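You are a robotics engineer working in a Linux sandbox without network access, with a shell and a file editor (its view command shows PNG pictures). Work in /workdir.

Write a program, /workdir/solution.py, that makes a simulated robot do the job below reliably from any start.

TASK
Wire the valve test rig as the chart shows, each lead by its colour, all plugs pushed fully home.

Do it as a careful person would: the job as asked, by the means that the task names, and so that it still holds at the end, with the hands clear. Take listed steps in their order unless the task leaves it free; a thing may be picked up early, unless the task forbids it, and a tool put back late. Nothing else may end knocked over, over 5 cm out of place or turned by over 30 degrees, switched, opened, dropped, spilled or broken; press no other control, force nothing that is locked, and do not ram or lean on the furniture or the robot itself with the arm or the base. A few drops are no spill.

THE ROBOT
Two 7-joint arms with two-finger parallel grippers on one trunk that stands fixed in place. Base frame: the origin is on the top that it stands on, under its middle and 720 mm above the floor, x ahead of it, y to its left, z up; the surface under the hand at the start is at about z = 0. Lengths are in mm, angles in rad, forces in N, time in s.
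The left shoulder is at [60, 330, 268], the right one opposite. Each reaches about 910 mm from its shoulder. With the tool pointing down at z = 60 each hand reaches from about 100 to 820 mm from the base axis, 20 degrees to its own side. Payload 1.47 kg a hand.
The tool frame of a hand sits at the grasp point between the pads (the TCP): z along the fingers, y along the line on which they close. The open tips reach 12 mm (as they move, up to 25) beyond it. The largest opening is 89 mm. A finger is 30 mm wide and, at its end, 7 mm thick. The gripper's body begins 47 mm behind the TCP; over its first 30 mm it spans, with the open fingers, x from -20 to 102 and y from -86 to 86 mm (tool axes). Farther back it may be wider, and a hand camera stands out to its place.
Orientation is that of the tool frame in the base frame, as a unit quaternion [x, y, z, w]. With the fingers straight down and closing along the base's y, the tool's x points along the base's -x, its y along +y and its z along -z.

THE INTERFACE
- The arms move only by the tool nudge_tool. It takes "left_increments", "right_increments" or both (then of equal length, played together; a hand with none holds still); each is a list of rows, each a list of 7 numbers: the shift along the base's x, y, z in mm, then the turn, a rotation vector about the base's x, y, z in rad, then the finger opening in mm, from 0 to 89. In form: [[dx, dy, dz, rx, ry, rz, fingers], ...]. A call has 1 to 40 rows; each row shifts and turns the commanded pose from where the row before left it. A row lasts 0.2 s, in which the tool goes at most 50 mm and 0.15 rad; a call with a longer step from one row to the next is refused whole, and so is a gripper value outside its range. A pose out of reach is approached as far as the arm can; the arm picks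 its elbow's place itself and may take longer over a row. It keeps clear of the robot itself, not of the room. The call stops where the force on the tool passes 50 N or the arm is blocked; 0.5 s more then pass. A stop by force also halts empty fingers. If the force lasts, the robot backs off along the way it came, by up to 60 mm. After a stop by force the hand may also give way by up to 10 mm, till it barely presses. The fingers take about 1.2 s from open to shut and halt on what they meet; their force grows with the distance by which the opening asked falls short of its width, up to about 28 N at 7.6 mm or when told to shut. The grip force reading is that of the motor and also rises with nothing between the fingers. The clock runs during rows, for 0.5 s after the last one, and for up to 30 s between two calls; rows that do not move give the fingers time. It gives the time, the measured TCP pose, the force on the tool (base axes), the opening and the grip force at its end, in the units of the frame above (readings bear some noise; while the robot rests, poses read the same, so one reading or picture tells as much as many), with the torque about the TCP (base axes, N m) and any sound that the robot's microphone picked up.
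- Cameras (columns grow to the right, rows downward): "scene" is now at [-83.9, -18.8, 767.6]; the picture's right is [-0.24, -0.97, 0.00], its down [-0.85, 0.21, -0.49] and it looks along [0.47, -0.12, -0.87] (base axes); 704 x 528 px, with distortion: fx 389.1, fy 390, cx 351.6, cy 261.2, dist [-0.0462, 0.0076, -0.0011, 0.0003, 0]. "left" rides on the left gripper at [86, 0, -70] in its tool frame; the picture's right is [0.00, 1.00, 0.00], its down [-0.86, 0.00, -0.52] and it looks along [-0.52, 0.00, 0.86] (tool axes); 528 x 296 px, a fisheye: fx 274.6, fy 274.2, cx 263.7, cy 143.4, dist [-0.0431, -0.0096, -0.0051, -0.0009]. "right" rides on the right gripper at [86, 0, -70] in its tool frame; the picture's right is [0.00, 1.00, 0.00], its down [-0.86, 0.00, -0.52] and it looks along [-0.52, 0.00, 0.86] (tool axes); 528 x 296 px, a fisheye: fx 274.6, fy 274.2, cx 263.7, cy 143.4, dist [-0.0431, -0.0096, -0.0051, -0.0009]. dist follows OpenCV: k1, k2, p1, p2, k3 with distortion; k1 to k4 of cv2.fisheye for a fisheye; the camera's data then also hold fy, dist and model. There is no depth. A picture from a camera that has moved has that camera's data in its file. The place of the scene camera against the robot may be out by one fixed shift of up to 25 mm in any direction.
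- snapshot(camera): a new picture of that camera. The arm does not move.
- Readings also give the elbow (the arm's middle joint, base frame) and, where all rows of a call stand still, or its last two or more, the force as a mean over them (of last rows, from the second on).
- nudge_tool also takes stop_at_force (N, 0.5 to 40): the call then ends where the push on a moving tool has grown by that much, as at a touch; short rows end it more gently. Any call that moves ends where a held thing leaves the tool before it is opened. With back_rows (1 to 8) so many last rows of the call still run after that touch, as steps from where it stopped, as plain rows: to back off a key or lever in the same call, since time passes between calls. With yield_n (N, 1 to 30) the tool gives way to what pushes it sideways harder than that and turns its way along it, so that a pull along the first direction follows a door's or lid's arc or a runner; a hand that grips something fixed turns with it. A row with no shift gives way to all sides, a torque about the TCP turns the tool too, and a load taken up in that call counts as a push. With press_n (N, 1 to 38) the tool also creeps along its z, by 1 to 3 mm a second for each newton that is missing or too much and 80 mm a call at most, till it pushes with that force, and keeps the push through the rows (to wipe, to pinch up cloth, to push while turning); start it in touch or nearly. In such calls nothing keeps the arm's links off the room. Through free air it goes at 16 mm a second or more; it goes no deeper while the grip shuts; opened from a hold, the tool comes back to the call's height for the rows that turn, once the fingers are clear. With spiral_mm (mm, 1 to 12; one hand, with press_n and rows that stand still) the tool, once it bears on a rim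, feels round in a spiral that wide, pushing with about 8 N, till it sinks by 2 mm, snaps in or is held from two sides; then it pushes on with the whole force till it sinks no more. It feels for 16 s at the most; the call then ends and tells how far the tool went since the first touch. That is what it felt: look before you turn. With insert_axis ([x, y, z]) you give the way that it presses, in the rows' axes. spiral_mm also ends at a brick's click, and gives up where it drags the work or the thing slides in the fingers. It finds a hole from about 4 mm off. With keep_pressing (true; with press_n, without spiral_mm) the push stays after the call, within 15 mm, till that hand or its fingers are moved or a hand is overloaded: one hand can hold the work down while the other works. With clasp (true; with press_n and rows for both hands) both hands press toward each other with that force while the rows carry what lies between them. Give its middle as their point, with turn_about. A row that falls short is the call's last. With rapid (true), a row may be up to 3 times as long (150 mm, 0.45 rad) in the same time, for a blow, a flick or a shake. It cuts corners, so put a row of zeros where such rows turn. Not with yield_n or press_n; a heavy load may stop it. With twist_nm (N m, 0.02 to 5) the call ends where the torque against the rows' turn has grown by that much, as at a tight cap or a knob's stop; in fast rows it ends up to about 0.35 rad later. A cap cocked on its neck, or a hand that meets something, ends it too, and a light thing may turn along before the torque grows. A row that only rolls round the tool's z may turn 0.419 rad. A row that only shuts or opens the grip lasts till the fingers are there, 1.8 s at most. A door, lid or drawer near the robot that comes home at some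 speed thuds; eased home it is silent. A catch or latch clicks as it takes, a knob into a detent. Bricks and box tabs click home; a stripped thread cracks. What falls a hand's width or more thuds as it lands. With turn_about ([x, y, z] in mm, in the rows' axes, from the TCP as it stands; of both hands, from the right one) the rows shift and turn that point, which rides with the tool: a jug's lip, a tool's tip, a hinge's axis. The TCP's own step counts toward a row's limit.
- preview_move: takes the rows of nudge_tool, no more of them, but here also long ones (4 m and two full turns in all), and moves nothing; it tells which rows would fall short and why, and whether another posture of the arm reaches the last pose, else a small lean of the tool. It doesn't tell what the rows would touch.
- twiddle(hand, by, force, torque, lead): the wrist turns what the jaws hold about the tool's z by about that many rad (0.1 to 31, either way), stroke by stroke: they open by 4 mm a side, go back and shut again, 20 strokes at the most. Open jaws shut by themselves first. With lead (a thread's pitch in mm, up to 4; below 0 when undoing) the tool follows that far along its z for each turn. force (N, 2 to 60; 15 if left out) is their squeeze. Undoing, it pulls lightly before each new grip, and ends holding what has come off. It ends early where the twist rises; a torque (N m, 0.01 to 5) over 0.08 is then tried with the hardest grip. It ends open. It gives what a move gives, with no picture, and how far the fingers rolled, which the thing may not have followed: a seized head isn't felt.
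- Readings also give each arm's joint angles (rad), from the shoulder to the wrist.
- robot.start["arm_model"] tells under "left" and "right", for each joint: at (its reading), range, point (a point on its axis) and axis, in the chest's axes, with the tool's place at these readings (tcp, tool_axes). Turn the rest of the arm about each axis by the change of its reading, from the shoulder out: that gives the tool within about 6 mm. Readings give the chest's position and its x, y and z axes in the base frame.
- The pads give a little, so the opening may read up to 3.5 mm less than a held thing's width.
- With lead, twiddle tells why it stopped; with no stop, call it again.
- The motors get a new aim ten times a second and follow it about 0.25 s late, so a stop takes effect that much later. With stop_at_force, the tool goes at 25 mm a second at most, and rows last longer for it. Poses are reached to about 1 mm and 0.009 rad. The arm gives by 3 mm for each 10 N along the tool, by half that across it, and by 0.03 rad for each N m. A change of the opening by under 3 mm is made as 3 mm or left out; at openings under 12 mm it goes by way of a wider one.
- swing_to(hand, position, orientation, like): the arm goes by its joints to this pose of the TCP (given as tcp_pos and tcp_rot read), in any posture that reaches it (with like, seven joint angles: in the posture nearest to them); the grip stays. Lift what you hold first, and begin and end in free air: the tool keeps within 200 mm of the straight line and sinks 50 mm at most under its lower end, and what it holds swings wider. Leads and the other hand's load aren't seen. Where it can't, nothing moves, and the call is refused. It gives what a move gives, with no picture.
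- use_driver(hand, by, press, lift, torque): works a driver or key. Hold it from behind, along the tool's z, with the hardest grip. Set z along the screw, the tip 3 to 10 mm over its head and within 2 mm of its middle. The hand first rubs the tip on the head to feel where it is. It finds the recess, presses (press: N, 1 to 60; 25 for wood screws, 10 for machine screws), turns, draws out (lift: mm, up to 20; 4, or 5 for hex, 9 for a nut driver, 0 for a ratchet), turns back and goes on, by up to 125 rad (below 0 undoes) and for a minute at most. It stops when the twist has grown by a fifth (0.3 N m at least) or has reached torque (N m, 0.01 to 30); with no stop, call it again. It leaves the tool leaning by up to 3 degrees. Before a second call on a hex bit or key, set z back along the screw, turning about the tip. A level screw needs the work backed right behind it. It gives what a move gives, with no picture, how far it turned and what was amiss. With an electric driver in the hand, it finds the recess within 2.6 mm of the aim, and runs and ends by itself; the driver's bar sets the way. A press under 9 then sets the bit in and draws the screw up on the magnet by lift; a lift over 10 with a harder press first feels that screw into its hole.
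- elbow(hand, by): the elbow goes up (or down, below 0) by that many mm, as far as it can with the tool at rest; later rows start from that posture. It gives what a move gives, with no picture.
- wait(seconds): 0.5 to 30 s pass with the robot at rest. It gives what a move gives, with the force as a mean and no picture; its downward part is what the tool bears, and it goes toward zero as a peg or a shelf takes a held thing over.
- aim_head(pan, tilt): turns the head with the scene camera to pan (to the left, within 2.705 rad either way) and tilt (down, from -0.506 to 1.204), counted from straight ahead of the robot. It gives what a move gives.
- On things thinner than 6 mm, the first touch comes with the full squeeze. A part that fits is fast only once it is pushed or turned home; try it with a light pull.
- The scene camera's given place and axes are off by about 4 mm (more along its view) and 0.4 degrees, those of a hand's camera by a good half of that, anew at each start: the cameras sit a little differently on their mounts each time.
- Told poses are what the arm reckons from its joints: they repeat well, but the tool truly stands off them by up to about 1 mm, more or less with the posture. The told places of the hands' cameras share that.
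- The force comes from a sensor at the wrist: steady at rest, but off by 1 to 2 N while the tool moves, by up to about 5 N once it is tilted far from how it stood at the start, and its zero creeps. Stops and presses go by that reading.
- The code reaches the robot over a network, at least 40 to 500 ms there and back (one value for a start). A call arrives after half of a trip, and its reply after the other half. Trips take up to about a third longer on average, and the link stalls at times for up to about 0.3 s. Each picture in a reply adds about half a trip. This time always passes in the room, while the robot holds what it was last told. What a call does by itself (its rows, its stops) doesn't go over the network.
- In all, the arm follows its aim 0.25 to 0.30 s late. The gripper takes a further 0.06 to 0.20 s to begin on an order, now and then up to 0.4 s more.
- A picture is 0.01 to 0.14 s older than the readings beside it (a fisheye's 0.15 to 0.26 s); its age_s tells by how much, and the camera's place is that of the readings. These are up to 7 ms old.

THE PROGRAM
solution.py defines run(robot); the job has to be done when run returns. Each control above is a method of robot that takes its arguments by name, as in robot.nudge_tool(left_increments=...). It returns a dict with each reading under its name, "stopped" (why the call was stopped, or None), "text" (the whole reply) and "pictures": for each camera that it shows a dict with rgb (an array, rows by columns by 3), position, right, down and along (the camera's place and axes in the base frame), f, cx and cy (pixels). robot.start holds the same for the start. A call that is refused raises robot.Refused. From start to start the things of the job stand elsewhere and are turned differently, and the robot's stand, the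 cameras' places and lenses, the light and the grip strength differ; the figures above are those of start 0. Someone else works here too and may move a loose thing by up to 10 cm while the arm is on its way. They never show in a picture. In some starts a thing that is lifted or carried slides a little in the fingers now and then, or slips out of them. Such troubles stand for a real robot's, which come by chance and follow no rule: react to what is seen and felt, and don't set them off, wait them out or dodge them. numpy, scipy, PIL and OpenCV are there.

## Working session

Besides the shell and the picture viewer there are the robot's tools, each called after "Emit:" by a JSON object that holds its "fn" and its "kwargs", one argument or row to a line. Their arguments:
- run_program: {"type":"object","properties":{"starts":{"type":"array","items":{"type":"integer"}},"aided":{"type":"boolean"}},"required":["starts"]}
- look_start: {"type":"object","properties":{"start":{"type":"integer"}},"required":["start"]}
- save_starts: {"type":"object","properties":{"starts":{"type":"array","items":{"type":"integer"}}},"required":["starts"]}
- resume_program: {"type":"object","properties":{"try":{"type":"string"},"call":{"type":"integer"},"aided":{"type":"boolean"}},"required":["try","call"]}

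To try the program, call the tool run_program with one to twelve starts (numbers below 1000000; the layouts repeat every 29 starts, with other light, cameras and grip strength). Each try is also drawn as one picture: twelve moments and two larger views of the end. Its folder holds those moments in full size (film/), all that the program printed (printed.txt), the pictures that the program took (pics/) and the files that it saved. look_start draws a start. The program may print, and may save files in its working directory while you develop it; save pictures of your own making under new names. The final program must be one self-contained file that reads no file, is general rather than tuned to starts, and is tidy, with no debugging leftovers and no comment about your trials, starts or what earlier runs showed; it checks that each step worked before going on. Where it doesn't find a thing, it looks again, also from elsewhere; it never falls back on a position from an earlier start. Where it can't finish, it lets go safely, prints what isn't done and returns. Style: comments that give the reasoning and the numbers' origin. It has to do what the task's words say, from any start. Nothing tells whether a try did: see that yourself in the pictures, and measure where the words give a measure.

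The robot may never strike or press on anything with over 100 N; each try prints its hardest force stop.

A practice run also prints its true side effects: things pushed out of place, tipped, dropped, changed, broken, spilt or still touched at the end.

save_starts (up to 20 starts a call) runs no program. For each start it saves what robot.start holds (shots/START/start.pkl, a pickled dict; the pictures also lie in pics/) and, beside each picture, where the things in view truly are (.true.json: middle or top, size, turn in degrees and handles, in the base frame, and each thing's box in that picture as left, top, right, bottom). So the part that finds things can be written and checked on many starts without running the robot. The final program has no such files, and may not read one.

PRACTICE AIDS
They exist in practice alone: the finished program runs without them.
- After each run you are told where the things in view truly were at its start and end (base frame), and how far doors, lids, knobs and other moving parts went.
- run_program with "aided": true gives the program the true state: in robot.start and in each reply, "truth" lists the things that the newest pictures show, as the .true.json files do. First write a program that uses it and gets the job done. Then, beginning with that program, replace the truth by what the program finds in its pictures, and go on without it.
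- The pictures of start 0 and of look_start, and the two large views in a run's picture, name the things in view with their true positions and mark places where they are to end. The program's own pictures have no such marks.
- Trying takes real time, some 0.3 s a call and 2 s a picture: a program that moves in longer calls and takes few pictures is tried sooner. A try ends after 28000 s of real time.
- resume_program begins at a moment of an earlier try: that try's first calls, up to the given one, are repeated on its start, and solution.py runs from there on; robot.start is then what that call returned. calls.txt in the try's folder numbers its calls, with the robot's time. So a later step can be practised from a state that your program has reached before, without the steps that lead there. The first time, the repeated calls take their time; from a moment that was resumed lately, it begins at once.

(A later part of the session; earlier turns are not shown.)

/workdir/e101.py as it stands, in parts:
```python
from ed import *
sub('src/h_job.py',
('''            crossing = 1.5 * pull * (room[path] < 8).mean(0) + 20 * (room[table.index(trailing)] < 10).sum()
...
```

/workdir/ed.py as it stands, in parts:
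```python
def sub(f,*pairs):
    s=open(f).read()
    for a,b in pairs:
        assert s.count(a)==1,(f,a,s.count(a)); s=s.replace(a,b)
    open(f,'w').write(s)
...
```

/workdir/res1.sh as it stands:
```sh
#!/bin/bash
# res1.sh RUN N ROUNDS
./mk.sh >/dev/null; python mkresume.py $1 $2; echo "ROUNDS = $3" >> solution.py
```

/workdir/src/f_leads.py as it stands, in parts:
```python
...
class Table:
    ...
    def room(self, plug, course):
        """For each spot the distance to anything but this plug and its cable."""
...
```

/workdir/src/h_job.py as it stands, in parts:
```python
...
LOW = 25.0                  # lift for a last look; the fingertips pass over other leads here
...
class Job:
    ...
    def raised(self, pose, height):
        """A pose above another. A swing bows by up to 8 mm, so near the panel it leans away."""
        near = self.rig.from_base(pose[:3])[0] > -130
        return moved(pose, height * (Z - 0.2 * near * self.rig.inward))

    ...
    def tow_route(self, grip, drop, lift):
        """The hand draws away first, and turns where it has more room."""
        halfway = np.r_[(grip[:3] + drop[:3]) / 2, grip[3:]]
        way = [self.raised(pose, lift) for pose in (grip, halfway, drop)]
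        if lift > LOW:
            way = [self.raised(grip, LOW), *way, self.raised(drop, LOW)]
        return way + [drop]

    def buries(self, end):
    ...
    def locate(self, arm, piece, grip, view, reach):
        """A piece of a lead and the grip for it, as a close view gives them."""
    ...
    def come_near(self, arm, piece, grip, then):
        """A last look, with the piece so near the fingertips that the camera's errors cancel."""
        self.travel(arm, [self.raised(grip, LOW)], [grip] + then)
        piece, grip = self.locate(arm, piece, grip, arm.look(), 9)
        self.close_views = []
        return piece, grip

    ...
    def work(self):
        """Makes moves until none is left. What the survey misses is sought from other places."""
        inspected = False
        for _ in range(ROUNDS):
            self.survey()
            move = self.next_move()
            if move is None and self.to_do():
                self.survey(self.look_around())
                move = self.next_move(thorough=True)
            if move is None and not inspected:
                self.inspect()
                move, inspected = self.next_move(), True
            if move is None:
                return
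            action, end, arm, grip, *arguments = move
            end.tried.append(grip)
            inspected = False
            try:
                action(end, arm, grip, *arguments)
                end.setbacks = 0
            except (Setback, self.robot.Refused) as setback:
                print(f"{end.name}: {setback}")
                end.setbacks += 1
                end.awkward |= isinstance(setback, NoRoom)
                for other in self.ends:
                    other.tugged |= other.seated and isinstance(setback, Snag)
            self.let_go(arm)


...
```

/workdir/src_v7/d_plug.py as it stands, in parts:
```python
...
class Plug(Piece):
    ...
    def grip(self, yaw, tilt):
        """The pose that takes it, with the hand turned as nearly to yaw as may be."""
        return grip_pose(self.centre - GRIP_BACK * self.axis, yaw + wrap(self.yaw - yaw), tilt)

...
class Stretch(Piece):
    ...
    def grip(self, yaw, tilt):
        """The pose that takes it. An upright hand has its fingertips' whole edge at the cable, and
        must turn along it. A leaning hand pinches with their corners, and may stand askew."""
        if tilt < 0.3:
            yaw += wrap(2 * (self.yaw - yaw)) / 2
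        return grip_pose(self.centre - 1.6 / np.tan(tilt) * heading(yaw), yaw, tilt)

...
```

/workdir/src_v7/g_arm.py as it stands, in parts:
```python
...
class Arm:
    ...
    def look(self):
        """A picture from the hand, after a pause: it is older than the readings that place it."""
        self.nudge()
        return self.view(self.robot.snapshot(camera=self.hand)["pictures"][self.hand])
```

```bash
cd /workdir && cat src/a_base.py src/d_plug.py
```

```text
"""Wires the valve test rig as its chart shows.

The rig is found by its coloured sockets, and each hand camera is calibrated on its own fingers.
Then the work goes in rounds: both arms stand back, the three cameras survey the mat, and one arm
makes one move. It picks up a plug and pushes it into its socket until it snaps, or it first tows
the lead to where the plug can be gripped. Each move is checked by sight and by feel. One that
fails is undone, and the next survey decides anew. Last, every plug is inspected from close by.

Lengths are in mm, angles in rad and forces in N. The sizes of the rig, the leads and the robot's
parts were measured in camera pictures. Where the rig and the leads are is always seen afresh.
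"""
from contextlib import suppress
from functools import cached_property, lru_cache
from itertools import islice, permutations, product

import cv2
import numpy as np
from scipy import ndimage, optimize, sparse
from scipy.sparse import csgraph
from scipy.spatial.distance import cdist
from scipy.spatial.transform import Rotation

HANDS = ("left", "right")
SIDE = {"left": 1.0, "right": -1.0}
X, Y, Z = np.eye(3)


def vec(*values):
    return np.array(values, float)


def unit(v):
    return v / np.linalg.norm(v, axis=-1, keepdims=True)


def wrap(angle):
    return (angle + np.pi) % (2 * np.pi) - np.pi


def turn(axis, angle):
    """Rotation matrix about a unit axis; a stack of them for an array of angles."""
    return Rotation.from_rotvec(np.multiply.outer(angle, axis)).as_matrix()


def heading(yaw):
    return vec(np.cos(yaw), np.sin(yaw), 0.0)


def box_distance(points, boxes):
    """Distance to the nearest of several boxes, each given by its low and high corner."""
    gaps = (points[..., k, None] - np.clip(points[..., k, None], *boxes[:, :, k].T) for k in range(3))
    return np.sqrt(sum(gap ** 2 for gap in gaps).min(-1))


def behind_boxes(points, eye, boxes):
    """Whether any box stands between the eye and each point."""
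    share = (boxes - points[:, None, None]) / (eye - points + 1e-9)[:, None, None]
    return (np.maximum(share.min(2).max(2), 0) < np.minimum(share.max(2).min(2), 1)).any(1)


def segment_distance(points, a, b):
    along = np.clip(((points - a) * (b - a)).sum(-1) / (((b - a) ** 2).sum(-1) + 1e-9), 0, 1)
    return np.linalg.norm(points - a - along[..., None] * (b - a), axis=-1)


def tool_axes(yaw, tilt, roll=0.0):
    """Tool frame for a plug that points along yaw: the fingers close across it and lean
    forward by tilt, the camera is behind it, and roll leans the hand about the plug."""
    return turn(Z, yaw) @ turn(X, roll) @ turn(Y, -tilt) @ np.diag([-1.0, 1.0, -1.0])


# ---------------------------------------------------------------------------- kinematics

# Link offsets with all joints at zero, read off robot.start["arm_model"]. The joints turn
# about z, y, z, y, z, y, z; on the left arm the z joints count the other way.
UPPER_ARM = vec(52.5, 0.0, 293.0)
FOREARM = vec(-77.5, 0.0, 342.5)
WRIST_TO_TCP = vec(-76.0, 0.0, 246.9)
# The joints' ranges, from the same source.
JOINT_LOW = vec(-3.054, -2.024, -3.054, -0.052, -3.054, -1.658, -3.054)
JOINT_HIGH = vec(3.054, 2.059, 3.054, 3.159, 3.054, 3.106, 3.054)


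def shoulder(hand):
    return vec(60.0, 330.0 * SIDE[hand], 268.0)


def forward(hand, joints):
    """Elbow, wrist, TCP and tool axes for rows of seven joint angles."""
    q = np.atleast_2d(joints) * np.where(np.arange(7) % 2, 1.0, -SIDE[hand])
    frame = turn(Z, q[:, 0]) @ turn(Y, q[:, 1]) @ turn(Z, q[:, 2])
    elbow = shoulder(hand) + frame @ UPPER_ARM
    frame = frame @ turn(Y, q[:, 3])
    wrist = elbow + frame @ FOREARM
    frame = frame @ turn(Z, q[:, 4]) @ turn(Y, q[:, 5])
    return elbow, wrist, wrist + frame @ WRIST_TO_TCP, frame @ turn(Z, q[:, 6] + np.pi)


def postures(hand, tcp, axes, step=0.05):
    """All postures that reach a pose, sampled over the last joint. That joint fixes the wrist
    point, the wrist's distance fixes the elbow's bend, and the arm then swivels about the
    shoulder-wrist line until the axes of joints 5 and 6 are square."""
    sign = -SIDE[hand]
    q7 = np.arange(-2.95, 2.951, step)
    frame6 = axes @ turn(Z, -np.pi - sign * q7)
    line = tcp - frame6 @ WRIST_TO_TCP - shoulder(hand)
    a, b = np.linalg.norm(UPPER_ARM), np.linalg.norm(FOREARM)
    cos_bend = ((line ** 2).sum(1) - a * a - b * b) / (2 * a * b)
    q4 = (np.arccos(np.clip(cos_bend, -1, 1)) + np.arctan2(UPPER_ARM[0], UPPER_ARM[2])
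          - np.arctan2(FOREARM[0], FOREARM[2]))
    bend = turn(Y, q4)
    along, local = unit(line), unit(UPPER_ARM + bend @ FOREARM)
    normal = np.cross(local, Y)
    axis5, axis6 = bend[:, :, 2], frame6[:, :, 1]
    lengthwise = (axis6 * along).sum(1)
    e1 = unit(axis6 - lengthwise[:, None] * along)
    cos_swivel = (-(axis5 * local).sum(1) * lengthwise
                  / ((axis5 * normal).sum(1) * (axis6 * e1).sum(1)))
    solvable = (abs(cos_bend) < 1) & (abs(cos_swivel) < 1)
    sin_swivel = np.sqrt(np.clip(1 - cos_swivel ** 2, 0, 1))
    found = []
    for way in (1, -1):
        n = cos_swivel[:, None] * e1 + way * sin_swivel[:, None] * np.cross(along, e1)
        frame3 = (np.stack([along, np.cross(n, along), n], 2)
                  @ np.stack([local, np.broadcast_to(Y, local.shape), normal], 1))
        rest = (frame3 @ bend).transpose(0, 2, 1) @ frame6
        for lean in (1, -1):
            q = np.stack([sign * np.arctan2(lean * frame3[:, 1, 2], lean * frame3[:, 0, 2]),
                          lean * np.arccos(np.clip(frame3[:, 2, 2], -1, 1)),
                          sign * np.arctan2(lean * frame3[:, 2, 1], -lean * frame3[:, 2, 0]),
                          q4,
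                          sign * np.arctan2(-rest[:, 0, 1], rest[:, 1, 1]),
                          np.arctan2(-rest[:, 2, 0], rest[:, 2, 2]),
                          q7], 1)
            found.append(q[solvable & ((q > JOINT_LOW + 0.04) & (q < JOINT_HIGH - 0.04)).all(1)])
    return np.concatenate(found)


# ------------------------------------------------------------------------------ the plugs

# A plug is a black cone, a round body and a pin, of these lengths and radii. Its place is the
# middle of the body.
CONE, BODY = 10.0, 28.0
RADIUS = {"red": 7.0, "teal": 7.0, "yellow": 7.0, "black": 8.0}
PIN = {"red": 10.0, "teal": 14.0, "yellow": 14.0, "black": 30.0}
CABLE_RADIUS = 3.0
OPEN, SHUT = 24.0, 0.0      # at OPEN the fingers fit between sockets 45 mm apart
CORNER = vec(15.0, 0.0, 24.9)       # the fingertips' rear corner, lowest when the hand leans
GRIP_BACK = 19.5                    # it goes this far behind the body's middle, which leaves
#                                     4 mm of the body before the fingers


def grip_pose(point, yaw, tilt, roll=0.0):
    """The hand's pose with the fingertips' lowest corner on the table at a point."""
    return np.r_[point * (1, 1, 0) - tool_axes(yaw, tilt, roll) @ CORNER, yaw, tilt, roll]


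def fingertips(pose):
    return pose[:3] + tool_axes(*pose[3:]) @ CORNER


class Piece:
    """A round part of a lead that the fingers can take."""

    def __init__(self, colour, centre, axis, fit=1.0):
        self.colour, self.centre, self.axis, self.fit = colour, centre, axis, fit
        self.yaw = np.arctan2(axis[1], axis[0])


class Plug(Piece):
    @property
    def tail(self):
        """Where the cable begins."""
        return self.centre - (BODY / 2 + CONE) * self.axis

    def grip(self, yaw, tilt):
        """The pose that takes it, with the hand turned as nearly to yaw as may be."""
        return grip_pose(self.centre - GRIP_BACK * self.axis, yaw + wrap(self.yaw - yaw), tilt)

    def opening(self, grip):
        return OPEN

    def fills(self, opening):
        """Whether shut fingers that stand this far apart hold its body, and nothing with it."""
        return abs(opening - 2 * RADIUS[self.colour]) < 1.5

    def find_again(self, view, reach):
        """The same plug in a close view, or None."""
        shifts = np.arange(-reach, reach + 1, 3)
        near = [seen for seen in find_plugs(view, self.colour, self.centre + grid(shifts, shifts, [0]))
                if seen.axis @ self.axis > 0.8]
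        return max(near, default=None,
                   key=lambda seen: seen.fit - np.linalg.norm(seen.centre - self.centre) / 100)

    def covered(self, view, along, aside):
        """How many points of a grid round the plug a close view shows some lead on."""
        points = self.centre * (1, 1, 0) + grid(along, aside, [CABLE_RADIUS]) @ turn(Z, self.yaw).T
        return (np.max([view.shade(colour, points) for colour in RADIUS], 0) > 0.6).sum()

    def pinned(self, view):
        """Whether a lead lies across its front."""
        along, aside = np.arange(4, BODY / 2 + PIN[self.colour], 2), RADIUS[self.colour] + vec(3.5, 5.5)
        return all(self.covered(view, along, side * aside) > 1 for side in (1, -1))

    def landings(self, view):
        """Where the fingers have room to come down, as the distance ahead of the grip and their
        opening: open beside the plug, or nearly shut beyond its pin. The points tested lie
        under the fingertips, which are 7 mm thick."""
        beside = np.arange(RADIUS[self.colour] + 3.5, 18, 2)
        places = [(ahead, OPEN, beside) for ahead in (0, 12, 24, 36)]
        places.append((GRIP_BACK + BODY / 2 + PIN[self.colour] + 5, 4.0, np.arange(1, 10, 2)))
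        return [(ahead, opening) for ahead, opening, aside in places[:1 if self.pinned(view) else None]
                if self.covered(view, ahead + np.arange(-19, 4, 2), np.r_[-aside, aside]) <= 4]


class Stretch(Piece):
    """As much of a cable as the fingers are wide."""

    def grip(self, yaw, tilt):
        """The pose that takes it. An upright hand has its fingertips' whole edge at the cable, and
        must turn along it. A leaning hand pinches with their corners, and may stand askew."""
        if tilt < 0.3:
            yaw += wrap(2 * (self.yaw - yaw)) / 2
        return grip_pose(self.centre - 1.6 / np.tan(tilt) * heading(yaw), yaw, tilt)

    def opening(self, grip):
        """5 mm of play on each side, and more for a cable that runs askew between the fingers."""
        return 17 + 12 * abs(np.sin(grip[3] - self.yaw))

    def fills(self, opening):
        return 1.5 < opening < 12       # the pads give round something so thin; two may come along

    def find_again(self, view, reach):
        """The same cable in a close view, or None: its colour in a line, and none beside it."""
        def placed(aside, twist):
            across = np.cross(Z, self.axis)
            return self.centre + np.multiply.outer(aside, across), turn(Z, twist) @ self.axis

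        def fit(places):
            centre, axis = placed(*places.T)
            line = centre[:, None] + np.arange(-12, 13, 4)[:, None] * axis[:, None]
            shade = [view.shade(self.colour, line + aside * np.cross(Z, axis)[:, None]).mean(1)
                     for aside in (-5.5, -1.8, 1.8, 5.5)]
            return np.dot([-0.4, 0.5, 0.5, -0.4], shade) - abs(places[:, 0]) / 150

        places = grid(np.arange(-reach, reach + 1), np.arange(-0.5, 0.51, 0.1))
        best, score = climb(fit, places[fit(places).argmax()], (0.4, 0.04), 2)
        return Stretch(self.colour, *placed(*best)) if score > 0.35 else None


class Body(Stretch):
    """A plug's body, pinched like a cable in order to move it. The fingers turn it straight."""

    def __init__(self, plug):
        super().__init__(plug.colour, plug.centre - 6 * plug.axis, plug.axis)
        self.plug = plug

    def opening(self, grip):
        return 22 + 28 * abs(np.sin(grip[3] - self.yaw))

    def fills(self, opening):
        return 11 < opening < 22

    def find_again(self, view, reach):
        plug = self.plug.find_again(view, reach)
        return plug and Body(plug)


def plug_fit(view, colour, centre, axis, edge):
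    """How well plugs with these rows of middles and axes fit a view: about 1 where the colour
    fills the body's outline to edge mm from its rim and ends there, with the cable behind."""
    r, half = RADIUS[colour], BODY / 2
    sight = unit(centre - view.position)
    across = np.cross(axis, sight)
    sine = np.maximum(np.linalg.norm(across, axis=-1, keepdims=True), 0.3)
    across, slant = across / sine, (axis * sight).sum(-1, keepdims=True) / sine

    def shade(along, aside, paint=colour):
        """Mean of a paint over points along the axis, on a line that runs aside of it."""
        along = np.broadcast_to(along, (len(centre), np.shape(along)[-1]))
        return view.shade(paint, (centre + aside * across)[:, None]
                          + along[..., None] * axis[:, None]).mean(1)

    def bulge(aside):
        """Seen at a slant, the body's upper side lies this much farther along the axis."""
        return slant * np.sqrt(r * r - aside * aside)

    span, shoulder_line = np.linspace(-1, 1, 5) * (half - edge / sine), r - 1.3
    inside = np.array([shade(span + bulge(t), t) for t in (edge - r, 0, r - edge)])
    beside = np.mean([shade([-11, -4, 4, 11], t) for t in (-r - edge, r + edge)], 0)
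    beyond = np.mean([shade(vec(-1, 1) * (half + abs(bulge(t)) + edge / sine), t)
                      for t in (-shoulder_line, shoulder_line)], 0)
    fit = (inside.mean(0) + inside.min(0)) / 2 - 0.8 * beside - 0.4 * beyond
    rear, front = (way * (half + np.maximum(way * bulge(0), 0)) for way in (-1, 1))
    cone = np.mean([shade(rear - vec(3, 6), t, "black") - shade(front + vec(3, 6), t, "black")
                    for t in (-2.5, 0, 2.5)], 0)
    cable = shade(-vec(28, 32, 36), 0, colour + " cable")
    pin = half + PIN[colour] * vec(0.35, 0.6, 0.85)
    pin = shade(pin, 0, "metal") - shade(-pin, 0, "metal")
    return 0.7 * fit + 0.1 * (cone + cable + pin)


def find_plugs(view, colour, spots):
    """The plugs of a colour that lie on the table at any of these spots, 3 mm apart. A plug in
    plain view fits with 0.7 or more, and one with a cable across it with about 0.5."""
    def fit(edge):
        def score(places):
            x, y, yaw = places.T
            return plug_fit(view, colour, np.c_[x, y, 0 * x + RADIUS[colour]],
                            np.c_[np.cos(yaw), np.sin(yaw), 0 * x], edge)
        return score

    spots = spots * (1, 1, 0) + RADIUS[colour] * Z
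    spots = spots[view.shade(colour, spots) > 0.5]
    yaws = np.arange(24) * np.pi / 12
    places = np.c_[np.repeat(spots[:, :2], len(yaws), 0), np.tile(yaws, len(spots))]
    scores = fit(2.6)(places) if len(places) else np.zeros(0)
    found = []
    while len(scores) and scores.max() > 0.3:
        place = places[scores.argmax()]
        scores[np.linalg.norm(places[:, :2] - place[:2], axis=1) < 13] = 0
        edge = np.clip(1.3 * view.pixel_size(np.r_[place[:2], 0]), 1.0, 2.6)
        (x, y, yaw), score = max((climb(fit(edge), place + flip * Z, (1.2, 1.2, 0.1))
                                  for flip in (0, np.pi)), key=lambda result: result[1])
        found.append(Plug(colour, vec(x, y, RADIUS[colour]), heading(yaw), score))
    # A plug has some mat round it, and two fits to the same patch of the picture are one plug.
    kept = []
    for plug in sorted(found, key=lambda plug: -plug.fit):
        sight = unit(plug.centre - view.position)
        ring = plug.centre + 24 * turn(Z, yaws) @ X
        on_mat = view.shade("mat", ring).sum() > 0.15 * view.shows(ring).sum()
        if plug.fit > 0.42 and on_mat and not any(
                segment_distance(*[np.cross(point - other.centre, sight) for point in
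                                   (plug.centre, other.tail, other.centre + 20 * other.axis)]) < 11
                for other in kept):
            kept.append(plug)
    return kept
```

```bash
cd /workdir && cat src/f_leads.py src/g_arm.py src/z_debug.py
```

```text
# ------------------------------------------------------------------------------ the leads

# The mat in the rig's frame, as a grid of spots 3 mm apart.
MAT_X, MAT_Y = np.arange(-435, 150, 3), np.arange(-588, 589, 3)
CABLE_SPAN = 305.0          # the tails lie this far apart with the cable still in waves


class End:
    """One end of a row of the chart: a socket, and the plug that belongs in it."""

    def __init__(self, name, at_port):
        self.name, self.at_port = name, at_port
        self.place, self.colour = SOCKETS[name]
        self.mate = None            # the other end of the lead
        self.plug = None            # where the plug was last seen
        self.loose = False          # the latest survey showed it on the table
        self.seated = False
        self.doubtful = False       # it was seated, but does not look so
        self.tugged = False         # a lead has snagged since it was seated
        self.usual_fit = None       # how well it showed in its socket at first
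        self.awkward = False        # it could not be gripped where it lies
        self.tried = []             # the grips with which it was tackled
        self.setbacks = 0           # how many of those have failed in a row

    @property
    def box(self):
        """The room that the seated plug takes, in the rig's frame."""
        return vec(0, self.place, SOCKET_HEIGHT) + [[-BODY - CONE, -8, -8], [0, 8, 8]]


def seat_fit(rig, views, end):
    """How well some distant views show an end's plug in its socket."""
    centres = rig.socket(end.name) - np.outer(BODY / 2 + np.arange(-4, 5), rig.inward)
    axes = np.tile(rig.inward, (len(centres), 1))
    return np.mean([plug_fit(view, end.colour, centres, axes, 2.3) for view in views], 0).max()


def looks_home(rig, view, end):
    """Whether a close view from behind and above shows the rear of an end's plug within 3 mm of
    where it belongs. A coloured plug is marked there by its cone, a black one by its shoulders."""
    out, aside = grid(np.arange(-6, 16.1, 0.5), np.arange(-2, 3)).T
    rear = rig.socket(end.name) - np.outer(BODY + out, rig.inward) + np.outer(aside, rig.axes[:, 1])
    axes = [rig.inward, unit(np.cross(rig.inward, rear[0] - view.position))]

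    def shade(paint, along, half_width):
        return view.shade(paint, rear[:, None] + grid(along, (-half_width, half_width)) @ axes).mean(1)

    if end.colour == "black":
        fit = shade("black", (-1.5, 0.5, 2.5), 6.5) - shade("black", (-6.5, -8.5, -10.5), 6.5)
    else:
        fit = shade("black", np.arange(-7, 2, 2), 1.5) + (
            shade(end.colour, (7, 11, 15), 3) - shade("black", (6, 8, -13, -15), 1.5) - 1) / 2
    return fit.max() > 0.45 and out[fit.argmax()] <= 3


class Table:
    """What several views show on the mat: the loose plugs and the cables' courses."""

    def __init__(self, rig, views):
        self.rig, self.views = rig, views
        self.spots = rig.to_base(grid(MAT_X, MAT_Y, [CABLE_RADIUS]))
        self.covers, self.traces = {}, {}

    def index(self, points):
        """The numbers of the spots under some points."""
        x, y, _ = np.moveaxis(self.rig.from_base(points), -1, 0)
        return np.ravel_multi_index(np.round([(x - MAT_X[0]) / 3, (y - MAT_Y[0]) / 3]).astype(int),
                                    (len(MAT_X), len(MAT_Y)), mode="clip")

    def sees(self, view, plug):
        return view.shows(plug.centre) and self.rig.in_sight(view, plug.centre[None])[0]

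    def plugs(self, colour):
        """The loose plugs of a colour, the surest first. A near view counts for more. A find is
        doubted where a later, close view shows the place, and on the rig's plate, where the
        sockets look much the same."""
        found = []
        for count, view in enumerate(self.views, 1):
            for plug in find_plugs(view, colour, self.spots):
                if self.rig.gap(plug.centre) < RADIUS[colour] or any(
                        later.pixel_size(plug.centre) < 0.9 and self.sees(later, plug)
                        for later in self.views[count:]):
                    plug.fit -= 0.25
                if plug.fit > 0.3 and self.sees(view, plug):
                    found.append((plug.fit - view.pixel_size(plug.centre) / 15, plug))
        kept = []
        for _, plug in sorted(found, key=lambda entry: -entry[0]):
            if all(np.linalg.norm(plug.centre - other.centre) > (24 if plug.axis @ other.axis > 0.7
                                                                 else 15) for other in kept):
                kept.append(plug)
        return kept

    def cover(self, colour):
        """How surely a lead of this colour lies on each spot."""
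        if colour not in self.covers:
            cover = self.covers[colour] = np.zeros(len(self.spots))
            for view in self.views:
                shade = view.shade(colour + " cable", self.spots)
                hits = np.flatnonzero(shade > np.maximum(cover, 0.1))
                hits = hits[self.rig.in_sight(view, self.spots[hits])]
                cover[hits] = shade[hits]
        return self.covers[colour]

    def tolls(self, plug):
        """For each spot the cheapest way from a plug's tail, as its toll and the spot before.
        A step is nearly free along the plug's colour, and costs its length in mm elsewhere."""
        key = plug.colour, self.index(plug.tail)
        if key not in self.traces:
            toll = 0.03 + ramp(self.cover(plug.colour), 0.6, 0.1)
            index = np.arange(len(toll)).reshape(len(MAT_X), -1)
            a, b = (np.concatenate([part.ravel() for part in parts]) for parts in (
                (index[1:], index[:, 1:], index[1:, 1:], index[1:, :-1]),
                (index[:-1], index[:, :-1], index[:-1, :-1], index[:-1, 1:])))
            length = np.linalg.norm(self.spots[a] - self.spots[b], axis=1)
            graph = sparse.csr_matrix((length * (toll[a] + toll[b]) / 2, (a, b)), (len(toll),) * 2)
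            self.traces[key] = csgraph.dijkstra(graph, False, key[1], return_predecessors=True)
        return self.traces[key]

    def course(self, plug, goal):
        """The cable's likeliest course from a plug's tail to a point."""
        before, course = self.tolls(plug)[1], [self.index(goal)]
        while before[course[-1]] >= 0:
            course.append(before[course[-1]])
        return ndimage.gaussian_filter1d(self.spots[course[::-1]], 2, axis=0, mode="nearest")

    def room(self, plug, course):
        """For each spot the distance to anything but this plug and its cable."""
        def distance(marked):
            return 3 * ndimage.distance_transform_edt(~marked.reshape(len(MAT_X), -1)).ravel()

        own = np.zeros(len(self.spots), bool)
        own[self.index(course)] = True
        apart = np.minimum(distance(own), segment_distance(
            self.spots, plug.tail, plug.centre + 20 * plug.axis) - 6)
        others = [(self.cover(colour) > 0.5) & (apart > (12 if colour == plug.colour else 6))
                  for colour in RADIUS]
        return distance(np.any(others, 0))


def match_plugs(table, ends):
    """Tells the loose plugs of one colour to its open ends: by the cables that join them, by
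    where each end was last seen, and at first by nearness to the sockets. Where two leads touch,
    it helps that the plugs of one that has not been handled point away from each other."""
    wanted = [end for end in ends if not end.seated]
    plugs = table.plugs(ends[0].colour)[:len(wanted) + 1]

    def doubt(choice):
        """The cost of a choice. The fit counts most, unless the cable could not span a pair."""
        total, chosen = 0.0, {end: end.plug for end in ends}
        for end, plug in zip(wanted, choice):
            chosen[end] = plug
            if plug is None:
                total += 1.2
                continue
            total += np.linalg.norm(plug.centre - table.rig.socket(end.name)) / 600 - 3 * plug.fit
            if end.plug is not None and end.plug.fit > 0.5:
                total += min(np.linalg.norm(plug.centre - end.plug.centre) / 200, 1.0)
        for end in ends:
            a, b = chosen[end], chosen[end.mate]
            if end.at_port and a is not None and b is not None:
                total += min(table.tolls(a)[0][table.index(b.tail)] / 100, 1.2)
                total += 4.0 * (np.linalg.norm(a.tail - b.tail) > CABLE_SPAN + 45)
                if not (end.tried or end.mate.tried):
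                    total -= 0.6 * (a.axis - b.axis) @ unit(a.centre - b.centre)
        return total

    choices = dict.fromkeys(permutations(plugs + [None] * len(wanted), len(wanted)))
    for end, plug in zip(wanted, min(choices, key=doubt)):
        end.loose = plug is not None
        if end.loose:
            end.awkward &= end.plug is not None and np.linalg.norm(plug.centre - end.plug.centre) < 12
            end.plug = plug


# -------------------------------------------------------------------------------- an arm

class Setback(Exception):
    """A step did not work. The job goes on from a new look at the table."""


class NoRoom(Setback):
    """A plug cannot be handled where it lies."""


class Snag(Setback):
    """The lead in the hand pulls on something."""


class Arm:
    """An arm with its gripper and camera, and its latest readings."""

    def __init__(self, robot, hand):
        self.robot, self.hand, self.side = robot, hand, SIDE[hand]
        self.snaps = 0                      # how many plugs were heard to latch while it moved
        self.read(robot.start)
        self.mount = np.zeros(3)            # correction of the camera's place
        self.aim_error = np.zeros(3)        # how far off it found the sockets so far
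        self.grip = 89.0                    # the opening asked
        self.home = self.joints             # where it rests while the other arm works
        self.trail = []                     # the postures that it swung from since it left home
        self.free_force = self.force        # the reading in the air over its latest grip
        self.taken_at = 0                   # the trail's length when it last gripped something

    def read(self, reply):
        self.tcp, self.force, self.joints = (
            vec(*reply[f"{self.hand}_{name}"]) for name in ("tcp_pos", "force", "joint angles"))
        self.axes = Rotation.from_quat(reply[self.hand + "_tcp_rot"]).as_matrix()
        self.opening, self.stopped = reply[self.hand + "_opening"], reply.get("stopped") or ""
        self.snaps += "snap" in str(reply.get("heard"))

    def bearing(self, point):
        x, y, _ = point - shoulder(self.hand)
        return np.arctan2(y, x)

    @property
    def pose(self):
        yaw, roll, tilt = Rotation.from_matrix(self.axes * (-1, 1, -1)).as_euler("ZXY")
        return np.r_[self.tcp, yaw, -tilt, roll]

    @property
    def loaded(self):
        """Whether the fingers were told to shut and something keeps them apart."""
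        return self.grip == SHUT and self.opening > 1.5

    def nudge(self, shift=(0, 0, 0), spin=(0, 0, 0), step=25.0, still=0, **options):
        """Shifts and turns the commanded pose in rows of about step mm."""
        count = min(int(max(np.linalg.norm(shift) / step, np.linalg.norm(spin) / 0.12)) + 1, 36)
        row = (np.r_[shift, spin] / count).tolist()
        rows = [row + [self.grip]] * count + [[0.0] * 6 + [self.grip]] * still
        self.read(self.robot.nudge_tool(**{self.hand + "_increments": rows}, **options))
        if self.stopped and not options:
            raise Setback(f"the {self.hand} arm was {self.stopped}")

    def spin_to(self, pose):
        return Rotation.from_matrix(tool_axes(*pose[3:]) @ self.axes.T).as_rotvec()

    def go(self, pose, **options):
        self.nudge(pose[:3] - self.tcp, self.spin_to(pose), **options)

    def set_grip(self, opening):
        if opening != self.grip:
            self.grip = opening
            self.nudge()

    def check_slack(self):
        """A lead that trails freely pulls with less than 2 N, and a plug may come out at 5 N."""
        if self.loaded and np.linalg.norm(self.force - self.free_force) > 3.5:
            raise Snag("the lead snagged")

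    def swing(self, joints, wary=True):
        """Goes straight by its joints, in parts short enough for the robot to keep to them. With
        a lead it goes 25 mm at a time, since a taut one pulls harder by 1 N a millimetre."""
        parts = abs((joints - self.joints) * (1, 1, 1, 1, 1, 1, 0.6)).max() / 0.8
        if wary and self.loaded:
            parts = max(parts, np.linalg.norm(forward(self.hand, joints)[2] - self.tcp) / 25)
        for part in np.linspace(self.joints, joints, int(parts) + 2)[1:]:
            tcp, axes = (rows[0] for rows in forward(self.hand, part)[2:])
            self.trail.append(self.joints)
            try:
                self.read(self.robot.swing_to(
                    hand=self.hand, position=tcp.tolist(), like=part.tolist(),
                    orientation=Rotation.from_matrix(axes).as_quat().tolist()))
            except self.robot.Refused:      # a straight move may pass nearer to the robot itself
                self.nudge(tcp - self.tcp, Rotation.from_matrix(axes @ self.axes.T).as_rotvec())
            if wary:
                self.check_slack()
            off = self.joints - part
            if abs(part[1]) < 0.25:         # with the upper arm upright, joints 1 and 3 are as one
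                off[0] = off[2] = off[0] + off[2]
            if self.stopped or np.linalg.norm(self.tcp - tcp) > 15 or abs(off).max() > 0.7:
                raise Setback(f"the {self.hand} arm was held up")

    def retrace(self, length):
        """Goes back the way it came, till its trail is that short."""
        while len(self.trail) > length:
            before = self.trail[:-1]
            try:
                self.swing(self.trail[-1], wary=False)
            finally:
                self.trail = before

    def view(self, picture):
        return View(picture, self.mount, (self.tcp, self.axes, self.opening))

    def look(self):
        """A picture from the hand, after a pause: it is older than the readings that place it."""
        self.nudge()
        return self.view(self.robot.snapshot(camera=self.hand)["pictures"][self.hand])


# ---- development only: a logging wrapper
import pickle as _pk, sys as _sys, traceback as _tb
np.set_printoptions(precision=1, suppress=True, linewidth=220)
_LOG = open('log.txt', 'w')
_print = print
def log(*a): _print(*a, file=_LOG, flush=True)
def print(*a): _print(*a); log('PRINT', *a)
class _Proxy:
    def __init__(s, robot):
        s._r, s.start, s.Refused, s.n, s.meta, s.last, s.job, s.states = robot, robot.start, robot.Refused, 0, [], robot.start, None, {}
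    def __getattr__(s, name):
        def call(**kw):
            f = _sys._getframe(1); who = []
            while f and len(who) < 2:
                if isinstance(f.f_locals.get('self'), Job): who.append(f.f_code.co_name); s.job = f.f_locals['self']
                f = f.f_back
            who = '<'.join(who); s.n += 1
            try: r = getattr(s._r, name)(**kw)
            except s.Refused as e:
                s.n -= 1; log(s.n, who, name, 'REFUSED', str(e)[:150], ','.join('%.2f' % v for v in kw.get('like', ()))); raise
            if name == 'snapshot':
                c = kw['camera']; p = r['pictures'][c]
                s.meta.append(dict(n=s.n, who=who, cam=c, pic={k: v for k, v in p.items() if k != 'rgb'}, truth=r.get('truth'),
                                   r={k: v for k, v in s.last.items() if k.startswith(c)}))
                log(s.n, who, 'snap', c); return r
            s.last = r
            h = kw.get('hand') or ('left' if 'left_increments' in kw else 'right')
            opts = ''.join(f' {k[:4]}' for k in kw if k in ('stop_at_force', 'spiral_mm'))
            rows = kw.get(h + '_increments'); cmd = np.sum(rows, 0)[:3] if rows else ''
            e = Rotation.from_matrix(Rotation.from_quat(r[h + '_tcp_rot']).as_matrix() * (-1, 1, -1)).as_euler('ZXY', degrees=True)
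            q = vec(*r[h + '_joint angles']); o = HANDS[h == 'left']; gap = ''
            if s.job and s.job.rig: gap = 'gap %.0f q4 %.2f q7 %.2f' % (arm_gap(s.job.rig, h, q, vec(*r[o + '_joint angles']))[0], q[3], q[6]) + ' Q ' + ','.join('%.2f' % v for v in q)
            log(s.n, f"t{r['time']:.0f}", who, h[0], name[:5] + opts, cmd, '->', np.array(r[h + '_tcp_pos']), e, 'F', np.array(r[h + '_force']),
                'M', np.round(100 * np.array(r[h + '_moment'])).astype(int), 'op', r[h + '_opening'], 'g', r[h + '_grasp_force'], gap, 'HEARD ' + str(r['heard']) if r.get('heard') else '', (r.get('stopped') or '')[:90])
            return r
        return call
def _state(job):
    return dict(rig=(*job.rig.origin[:2], job.rig.yaw), scene=job.scene_mount, left=job.arms[0].mount, right=job.arms[1].mount,
                aim=[a.aim_error.copy() for a in job.arms], home=[a.home.copy() for a in job.arms], ends=[{k: (list(v) if k == 'tried' else v if k != 'plug' or v is None else (v.colour, v.centre, v.axis, v.fit)) for k, v in vars(e).items() if k != 'mate'} for e in job.ends])
def _restore(job, st):
    job.rig, job.scene_mount = Rig(*st['rig']), st['scene']
    for a, e, q in zip(job.arms, st['aim'], st['home']): a.mount, a.aim_error, a.grip, a.home = st[a.hand], e.copy(), OPEN, q
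    for e, d in zip(job.ends, st['ends']):
        vars(e).update(d); e.plug = d['plug'] and Plug(*d['plug'])
    job.rig.boxes = np.array([*FIXTURES, *(e.box for e in job.ends if e.seated)])
_run, _survey, _prepare = run, Job.survey, Job.prepare
def _s(job, *a, **k):
    n = job.robot.n; job.robot.states[n] = _state(job)
    _survey(job, *a, **k)
    log('SURVEY', n, *[f"{e.name.replace('VALVE ', 'V').replace(' ', '')}:" + ('none' if not e.loose else '(%.0f,%.0f,%.0f|%.2f)' % (*job.rig.from_base(e.plug.centre)[:2], np.degrees(e.plug.yaw), e.plug.fit)) for e in job.to_do()])
def _wrap(name):
    inner = getattr(Job, name)
    def outer(job, end, arm, *a, **k):
        log('DO', job.robot.n, name, arm.hand, end.name, 'socket', job.rig.socket(end.name), 'aim', arm.aim_error, *[np.r_[job.rig.from_base(p[:3]), np.degrees(p[3:])] for p in a if isinstance(p, np.ndarray)], *['BODY' for p in a if isinstance(p, Body)]); return inner(job, end, arm, *a, **k)
    setattr(Job, name, outer)
for _n in ('connect', 'tow', 'press'): _wrap(_n)
def _p(job):
    if 'RESUME' in globals(): _restore(job, _pk.loads(RESUME))
    else: _prepare(job)
    log('RIG', job.rig.origin, np.degrees(job.rig.yaw), job.scene_mount, [a.mount for a in job.arms])
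    job.robot.info = _state(job)
_lh = looks_home
def looks_home(rig, view, end):
    r = _lh(rig, view, end); log('INSPECT', end.name, r); return r
Job.survey, Job.prepare = _s, _p
def run(robot):
    p = _Proxy(robot); p.info = None
    try: _run(p)
    except Exception: log(_tb.format_exc()); _print("CRASH", _tb.format_exc()[-150:])
    finally: _pk.dump(dict(meta=p.meta, info=p.info, states=p.states), open('meta.pkl', 'wb'))
ROUNDS = 50
```

```bash
cd /workdir && ls runs | tail -5; cat last.sh; cat blk.sh; ./last.sh "DO|PRINT|SURVEY" | cut -c1-260; ./last.sh "tow" | cut -c1-170 | head -60
```

```text
043_start180
043_start181
043_start183
043_start196
044_start181
#!/bin/bash
d=$(ls -d runs/* | tail -${2:-1} | head -1); echo $d; grep -E "${1:-.}" $d/log.txt | sed -E 's/ Q [-0-9.,]+//; s/ t[0-9]+ / /; s/\[ +/[/g; s/  +/ /g; s/gap .* q7 [-0-9.]+//; s/push<insert . nudge//; s/ op .* g [0-9.]+//' | cut -c1-150
#!/bin/bash
# blk.sh RUN N [pattern] : the log block of one action
awk "/^DO $2 /{f=1} /^SURVEY/{f=0} f" runs/$1/log.txt | grep -E "${3:-.}" | sed -E 's/ Q [-0-9.,]+//; s/ t[0-9]+ / /; s/\[ +/[/g; s/  +/ /g; s/stopped in row [0-9]+ \((left|right) hand\)/STOP/' | cut -c1-${W:-170}
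runs/044_start181
SURVEY 0 HEATA:(-78,72,-104|0.77)
DO 5 tow left HEAT A socket [374.3 -25.3 40. ] aim [-2.1 0.1 -0.4] [-61.2 132.1 29.1 68.7 32.1 0. ] [-164.4 171.9 29.1 85.9 32.1 0. ]
SURVEY 41 HEATA:(-150,106,-53|0.71)
DO 46 connect right HEAT A socket [374.3 -25.3 40. ] aim [1.4 0.7 -0.5] [-155. 113. 27.1 -52.8 10. 0. ]
PRINT HEAT A: the lead is not where it was seen
SURVEY 61 HEATA:(-145,103,-77|0.52)
DO 66 connect right HEAT A socket [374.3 -25.3 40. ] aim [1.4 0.7 -0.5] [-147.2 111.6 27.1 -77.1 10. 0. ]
PRINT HEAT A: the lead is not where it was seen
SURVEY 80 HEATA:(-147,100,-56|0.54)
DO 85 connect right HEAT A socket [374.3 -25.3 40. ] aim [1.4 0.7 -0.5] [-151.9 107.8 27.1 -55.7 10. 0. ]
PRINT HEAT A: the lead is not where it was seen
PRINT Not known to be home: HEAT A
runs/044_start181
DO 5 tow left HEAT A socket [374.3 -25.3 40. ] aim [-2.1 0.1 -0.4] [-61.2 132.1 29.1 68.7 32.1 0. ] [-164.4 171.9 29.1 85.9 32.1 0. ]
6 hover<tow l nudge [0. 0. 0.] -> [279.9 273.8 450. ] [11.4 0.1 20. ] F [0.3 1.3 -0.8] M [-15 6 4]  
11 hover<tow l nudge [0. 0. 0.] -> [298.4 -5.5 104. ] [68.7 0. -32.2] F [0.2 1.4 -0.8] M [-8 1 -2]  
12 hover<tow snap left
14 come_near<tow l nudge [0. 0. 0.] -> [308.6 -6. 54.4] [68.7 0. -32.2] F [0.1 1.4 -0.8] M [-7 -1 -4]  
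15 come_near<tow snap left
18 take<tow l nudge [0. 0. 0.] -> [313.3 -5.5 29.1] [68.8 -0. -31.6] F [0.3 1.7 -0.6] M [-10 0 -2]  
19 lift<tow l nudge stop [0. 0. 25.] -> [313.2 -5. 54.1] [68.8 -0. -31.6] F [0.2 1.5 -1.1] M [-6 -1 -2]  
20 travel<tow l swing -> [308.1 -5.8 72.7] [68.7 -0.1 -31.7] F [0.1 1.3 -1. ] M [-7 -3 -2]  
21 travel<tow l swing -> [303.4 -5.4 91.6] [68.8 -0. -31.6] F [0.2 1.5 -1.4] M [-7 -1 -3]  
22 travel<tow l swing -> [299.1 -5.6 110.7] [68.6 0. -32.1] F [0. 1.6 -1.6] M [-5 -5 -4]  
23 travel<tow l swing -> [293.9 -5.3 129. ] [68.6 -0.1 -32. ] F [0.1 1.3 -1.1] M [-7 -1 -2]  
24 travel<tow l swing -> [275.9 0.3 130.1] [68.6 0. -32.1] F [0.1 1.4 -0.9] M [-9 -1 -4]  
25 travel<tow l swing -> [258.4 6.9 129.8] [68.6 -0.1 -32. ] F [0. 1.1 -1. ] M [-7 -4 -5]  
26 travel<tow l swing -> [241.3 14.7 129.2] [68.6 0. -32.1] F [0.1 1.1 -0.9] M [-7 -2 -3]  
27 travel<tow l swing -> [226.6 25.4 129.1] [77.3 -0.2 -32. ] F [0.1 1.2 -1.1] M [-7 -4 -4]  
28 travel<tow l swing -> [209.5 34.5 128.5] [86. -0.2 -32. ] F [0.4 1.5 -1. ] M [-11 0 0]  
29 travel<tow l swing -> [210. 33.4 110. ] [85.8 -0.2 -32. ] F [-0.2 1.4 -0.2] M [-13 0 -2]  
30 travel<tow l swing -> [209.8 34.6 91.8] [85.8 -0.2 -32. ] F [0. 1. -0.3] M [-9 2 0]  
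31 travel<tow l swing -> [209.8 33.9 72.7] [85.7 -0.1 -32.1] F [-0.3 1.3 -0.4] M [-12 -3 -3]  
32 travel<tow l swing -> [210.1 34.3 54.1] [85.9 -0.2 -32.1] F [0. 1.1 -0.4] M [-9 2 -1]  
33 touch_down<tow l nudge stop [-0.1 -0.1 -23. ] -> [209.8 34. 31.5] [85.9 -0.2 -32.1] F [0.1 1.4 -0.8] M [-9 1 0]  
34 tow<work l nudge [0. 0. 0.] -> [209.8 34. 31.4] [85.9 0.1 -31.9] F [0. 1.2 -0.4] M [-8 0 1]  
```

```bash
cd /workdir && grep -E "snap " runs/044_start181/log.txt | head -30; cat t41.py; python t41.py 044_start181 12 15 42 43 52 55
```

```text
1 scene_view<survey snap scene
3 survey<work snap left
5 survey<work snap right
12 hover<tow snap left
15 come_near<tow snap left
42 scene_view<survey snap scene
44 survey<work snap left
46 survey<work snap right
52 hover<connect snap right
56 come_near<connect snap right
62 scene_view<survey snap scene
64 survey<work snap left
66 survey<work snap right
72 hover<connect snap right
75 come_near<connect snap right
81 scene_view<survey snap scene
83 survey<work snap left
85 survey<work snap right
92 hover<connect snap right
95 come_near<connect snap right
exec(open('dev.py').read())
ims=[]
for a in sys.argv[1:]:
    if '_' in a: rig,M,view=load_run('runs/'+a); tag=a[9:]; continue
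    n=int(a); ims.append(label(cv2.resize(bright(view(n).picture['rgb']),(528,296)),f"{tag}: {n} {M[n]['who']}"))
save('a.png',tile(ims,3))Traceback (most recent call last):
  File "/workdir/t41.py", line 5, in <module>
    n=int(a); ims.append(label(cv2.resize(bright(view(n).picture['rgb']),(528,296)),f"{tag}: {n} {M[n]['who']}"))
                                                 ~~~~^^^
  File "<string>", line 25, in view
KeyError: 43
```

```bash
cd /workdir && python t41.py 044_start181 12 15 42 44 52 56
```

```text
(no output)
```

View /workdir/v/a.png

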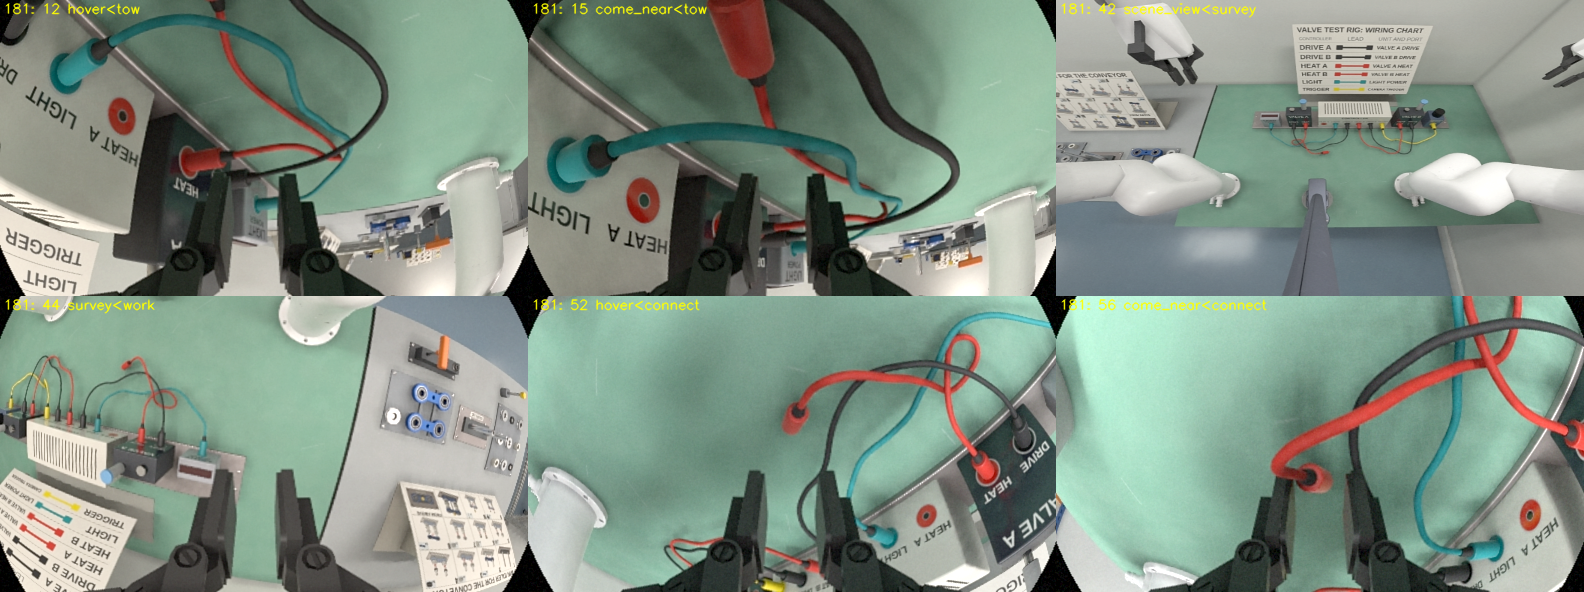

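```bash
cd /workdir && cat ed.py && python - <<'E'
from ed import sub
sub('src/h_job.py',
('''        """The hand draws away first, and turns where it has more room."""
        halfway = np.r_[(grip[:3] + drop[:3]) / 2, grip[3:]]
        way = [self.raised(pose, lift) for pose in (grip, halfway, drop)]
        if lift > LOW:
            way = [self.raised(grip, LOW), *way, self.raised(drop, LOW)]
        return way + [drop]
''','''        """The hand draws away first, and turns where it has more room. From high up it comes down
        on a slope, so that the dangling plug does not stay standing on its pin."""
        halfway = np.r_[(grip[:3] + drop[:3]) / 2, grip[3:]]
        return [*(self.raised(grip, height) for height in sorted({LOW, lift})),
                self.raised(halfway, lift), self.raised(drop, LOW), drop]
'''),
('''        piece, grip = self.locate(arm, piece, grip, arm.look(), 9)
''','''        piece, grip = self.locate(arm, piece, grip, arm.look(), 9)
'''),
('''                end.awkward |= isinstance(setback, NoRoom)
''','''                end.awkward |= isinstance(setback, NoRoom) or end.setbacks > 1
'''))
E
./res1.sh 043_start181 791 6
```

```text
def sub(f,*pairs):
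    s=open(f).read()
    for a,b in pairs:
        assert s.count(a)==1,(f,a,s.count(a)); s=s.replace(a,b)
    open(f,'w').write(s)
def between(f,a,b):
    s=open(f).read(); i=s.index(a); return s[i:s.index(b,i)]
```

Emit:
{"fn": "resume_program", "kwargs": {
  "try": "043_start181",
  "call": 791
}}

```text
start 181: the program ran to its end; ended at 1198 s after 195 calls; force stops 0; side effects: none; picture: runs/045_start181/film.png
truly, at the start (base frame, mm): black lead middle [247.0, -372.0, 3.0]; black plug middle [225.0, -184.0, 8.0], turned 16.0 degrees; black plug middle [268.0, -559.0, 8.0], turned 49.0 degrees; black lead middle [117.0, 74.0, 3.0]; black plug middle [99.0, -113.0, 8.0], turned 159.0 degrees; black plug middle [133.0, 262.0, 8.0], turned 166.0 degrees; red lead middle [327.0, 49.0, 3.0]; red plug middle [319.0, -129.0, 7.0], turned 172.0 degrees; red plug middle [333.0, 227.0, 7.0], turned 163.0 degrees; red lead middle [196.0, -249.0, 3.0]; red plug middle [213.0, -72.0, 7.0], turned 48.0 degrees; red plug middle [178.0, -427.0, 7.0], turned 35.0 degrees; teal lead middle [196.0, 25.0, 3.0]; teal plug middle [141.0, -148.0, 7.0], turned 0.0 degrees; teal plug middle [250.0, 197.0, 7.0], turned 157.0 degrees; yellow lead middle [286.0, -267.0, 3.0]
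truly, at the end (base frame, mm): black lead middle [270.0, -294.0, 23.0]; black plug middle [369.0, -205.0, 40.0], turned -87.0 degrees; black plug middle [369.0, -365.0, 40.0], turned -91.0 degrees; black lead middle [276.0, -8.0, 32.0]; black plug middle [369.0, -115.0, 40.0], turned -94.0 degrees; black plug middle [369.0, 90.0, 40.0], turned -89.0 degrees; red lead middle [283.0, 25.0, 31.0]; red plug middle [318.0, -36.0, 15.0], turned 124.0 degrees; red plug middle [359.0, 45.0, 40.0], turned -144.0 degrees; red lead middle [269.0, -248.0, 26.0]; red plug middle [359.0, -160.0, 40.0], turned -87.0 degrees; red plug middle [359.0, -320.0, 40.0], turned -97.0 degrees; teal lead middle [287.0, 53.0, 28.0]; teal plug middle [361.0, -70.0, 40.0], turned -95.0 degrees; teal plug middle [361.0, 177.0, 40.0], turned -88.0 degrees; yellow lead middle [295.0, -341.0, 28.0]
HEAT A: the lead is not where it was seen
HEAT A: the plug did not go into its socket
HEAT A: the lead is not where it was seen
HEAT A: no room for the fingers
Not known to be home: HEAT A
```

```bash
cd /workdir && ./last.sh "DO|PRINT|SURVEY|snap " | cut -c1-200
```

```text
runs/045_start181
1 scene_view<survey snap scene
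3 survey<work snap left
5 survey<work snap right
SURVEY 0 HEATA:(-78,73,-105|0.77)
DO 5 tow left HEAT A socket [374.3 -25.3 40. ] aim [-2.1 0.1 -0.4] [-61.2 132.2 29.1 68. 32.1 0. ] [-180.3 171.9 29.1 85.2 32.1 0. ]
12 hover<tow snap left
15 come_near<tow snap left
40 scene_view<survey snap scene
42 survey<work snap left
44 survey<work snap right
SURVEY 39 HEATA:(-137,88,166|0.83)
DO 44 connect right HEAT A socket [374.3 -25.3 40. ] aim [1.4 0.7 -0.5] [-128. 85.7 27.1 -194.3 10. 0. ]
51 hover<connect snap right
55 come_near<connect snap right
PRINT HEAT A: the lead is not where it was seen
62 scene_view<survey snap scene
64 survey<work snap left
66 survey<work snap right
SURVEY 61 HEATA:(-138,93,-166|0.57)
DO 66 connect right HEAT A socket [374.3 -25.3 40. ] aim [1.4 0.7 -0.5] [-129.5 95.1 27.1 -165.7 10. 0. ]
73 hover<connect snap right
76 come_near<connect snap right
83 comb<connect snap right
PRINT HEAT A: the plug did not go into its socket
144 scene_view<survey snap scene
146 survey<work snap left
148 survey<work snap right
SURVEY 143
DO 148 press right HEAT A socket [374.3 -25.3 40. ] aim [1.4 0.7 -0.5] [-21.6 113.2 59.7 -0. 10. 0. ]
162 scene_view<survey snap scene
164 survey<work snap left
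166 survey<work snap right
SURVEY 161 HEATA:(-54,98,44|0.81)
DO 166 tow left HEAT A socket [374.3 -25.3 40. ] aim [-2.1 0.1 -0.4] [-61. 93.3 29.1 14.9 32.1 0. ] [-69.1 118.8 29.1 -12.7 32.1 0. ] BODY
174 hover<tow snap left
PRINT HEAT A: the lead is not where it was seen
180 scene_view<survey snap scene
182 survey<work snap left
184 survey<work snap right
SURVEY 179 HEATA:(-54,98,44|0.57)
DO 184 tow left HEAT A socket [374.3 -25.3 40. ] aim [-2.1 0.1 -0.4] [-82.8 98.9 26.3 118.4 5.7 0. ] [-186.8 58.9 26.3 118.4 5.7 0. ]
191 hover<tow snap left
PRINT HEAT A: no room for the fingers
PRINT Not known to be home: HEAT A
```

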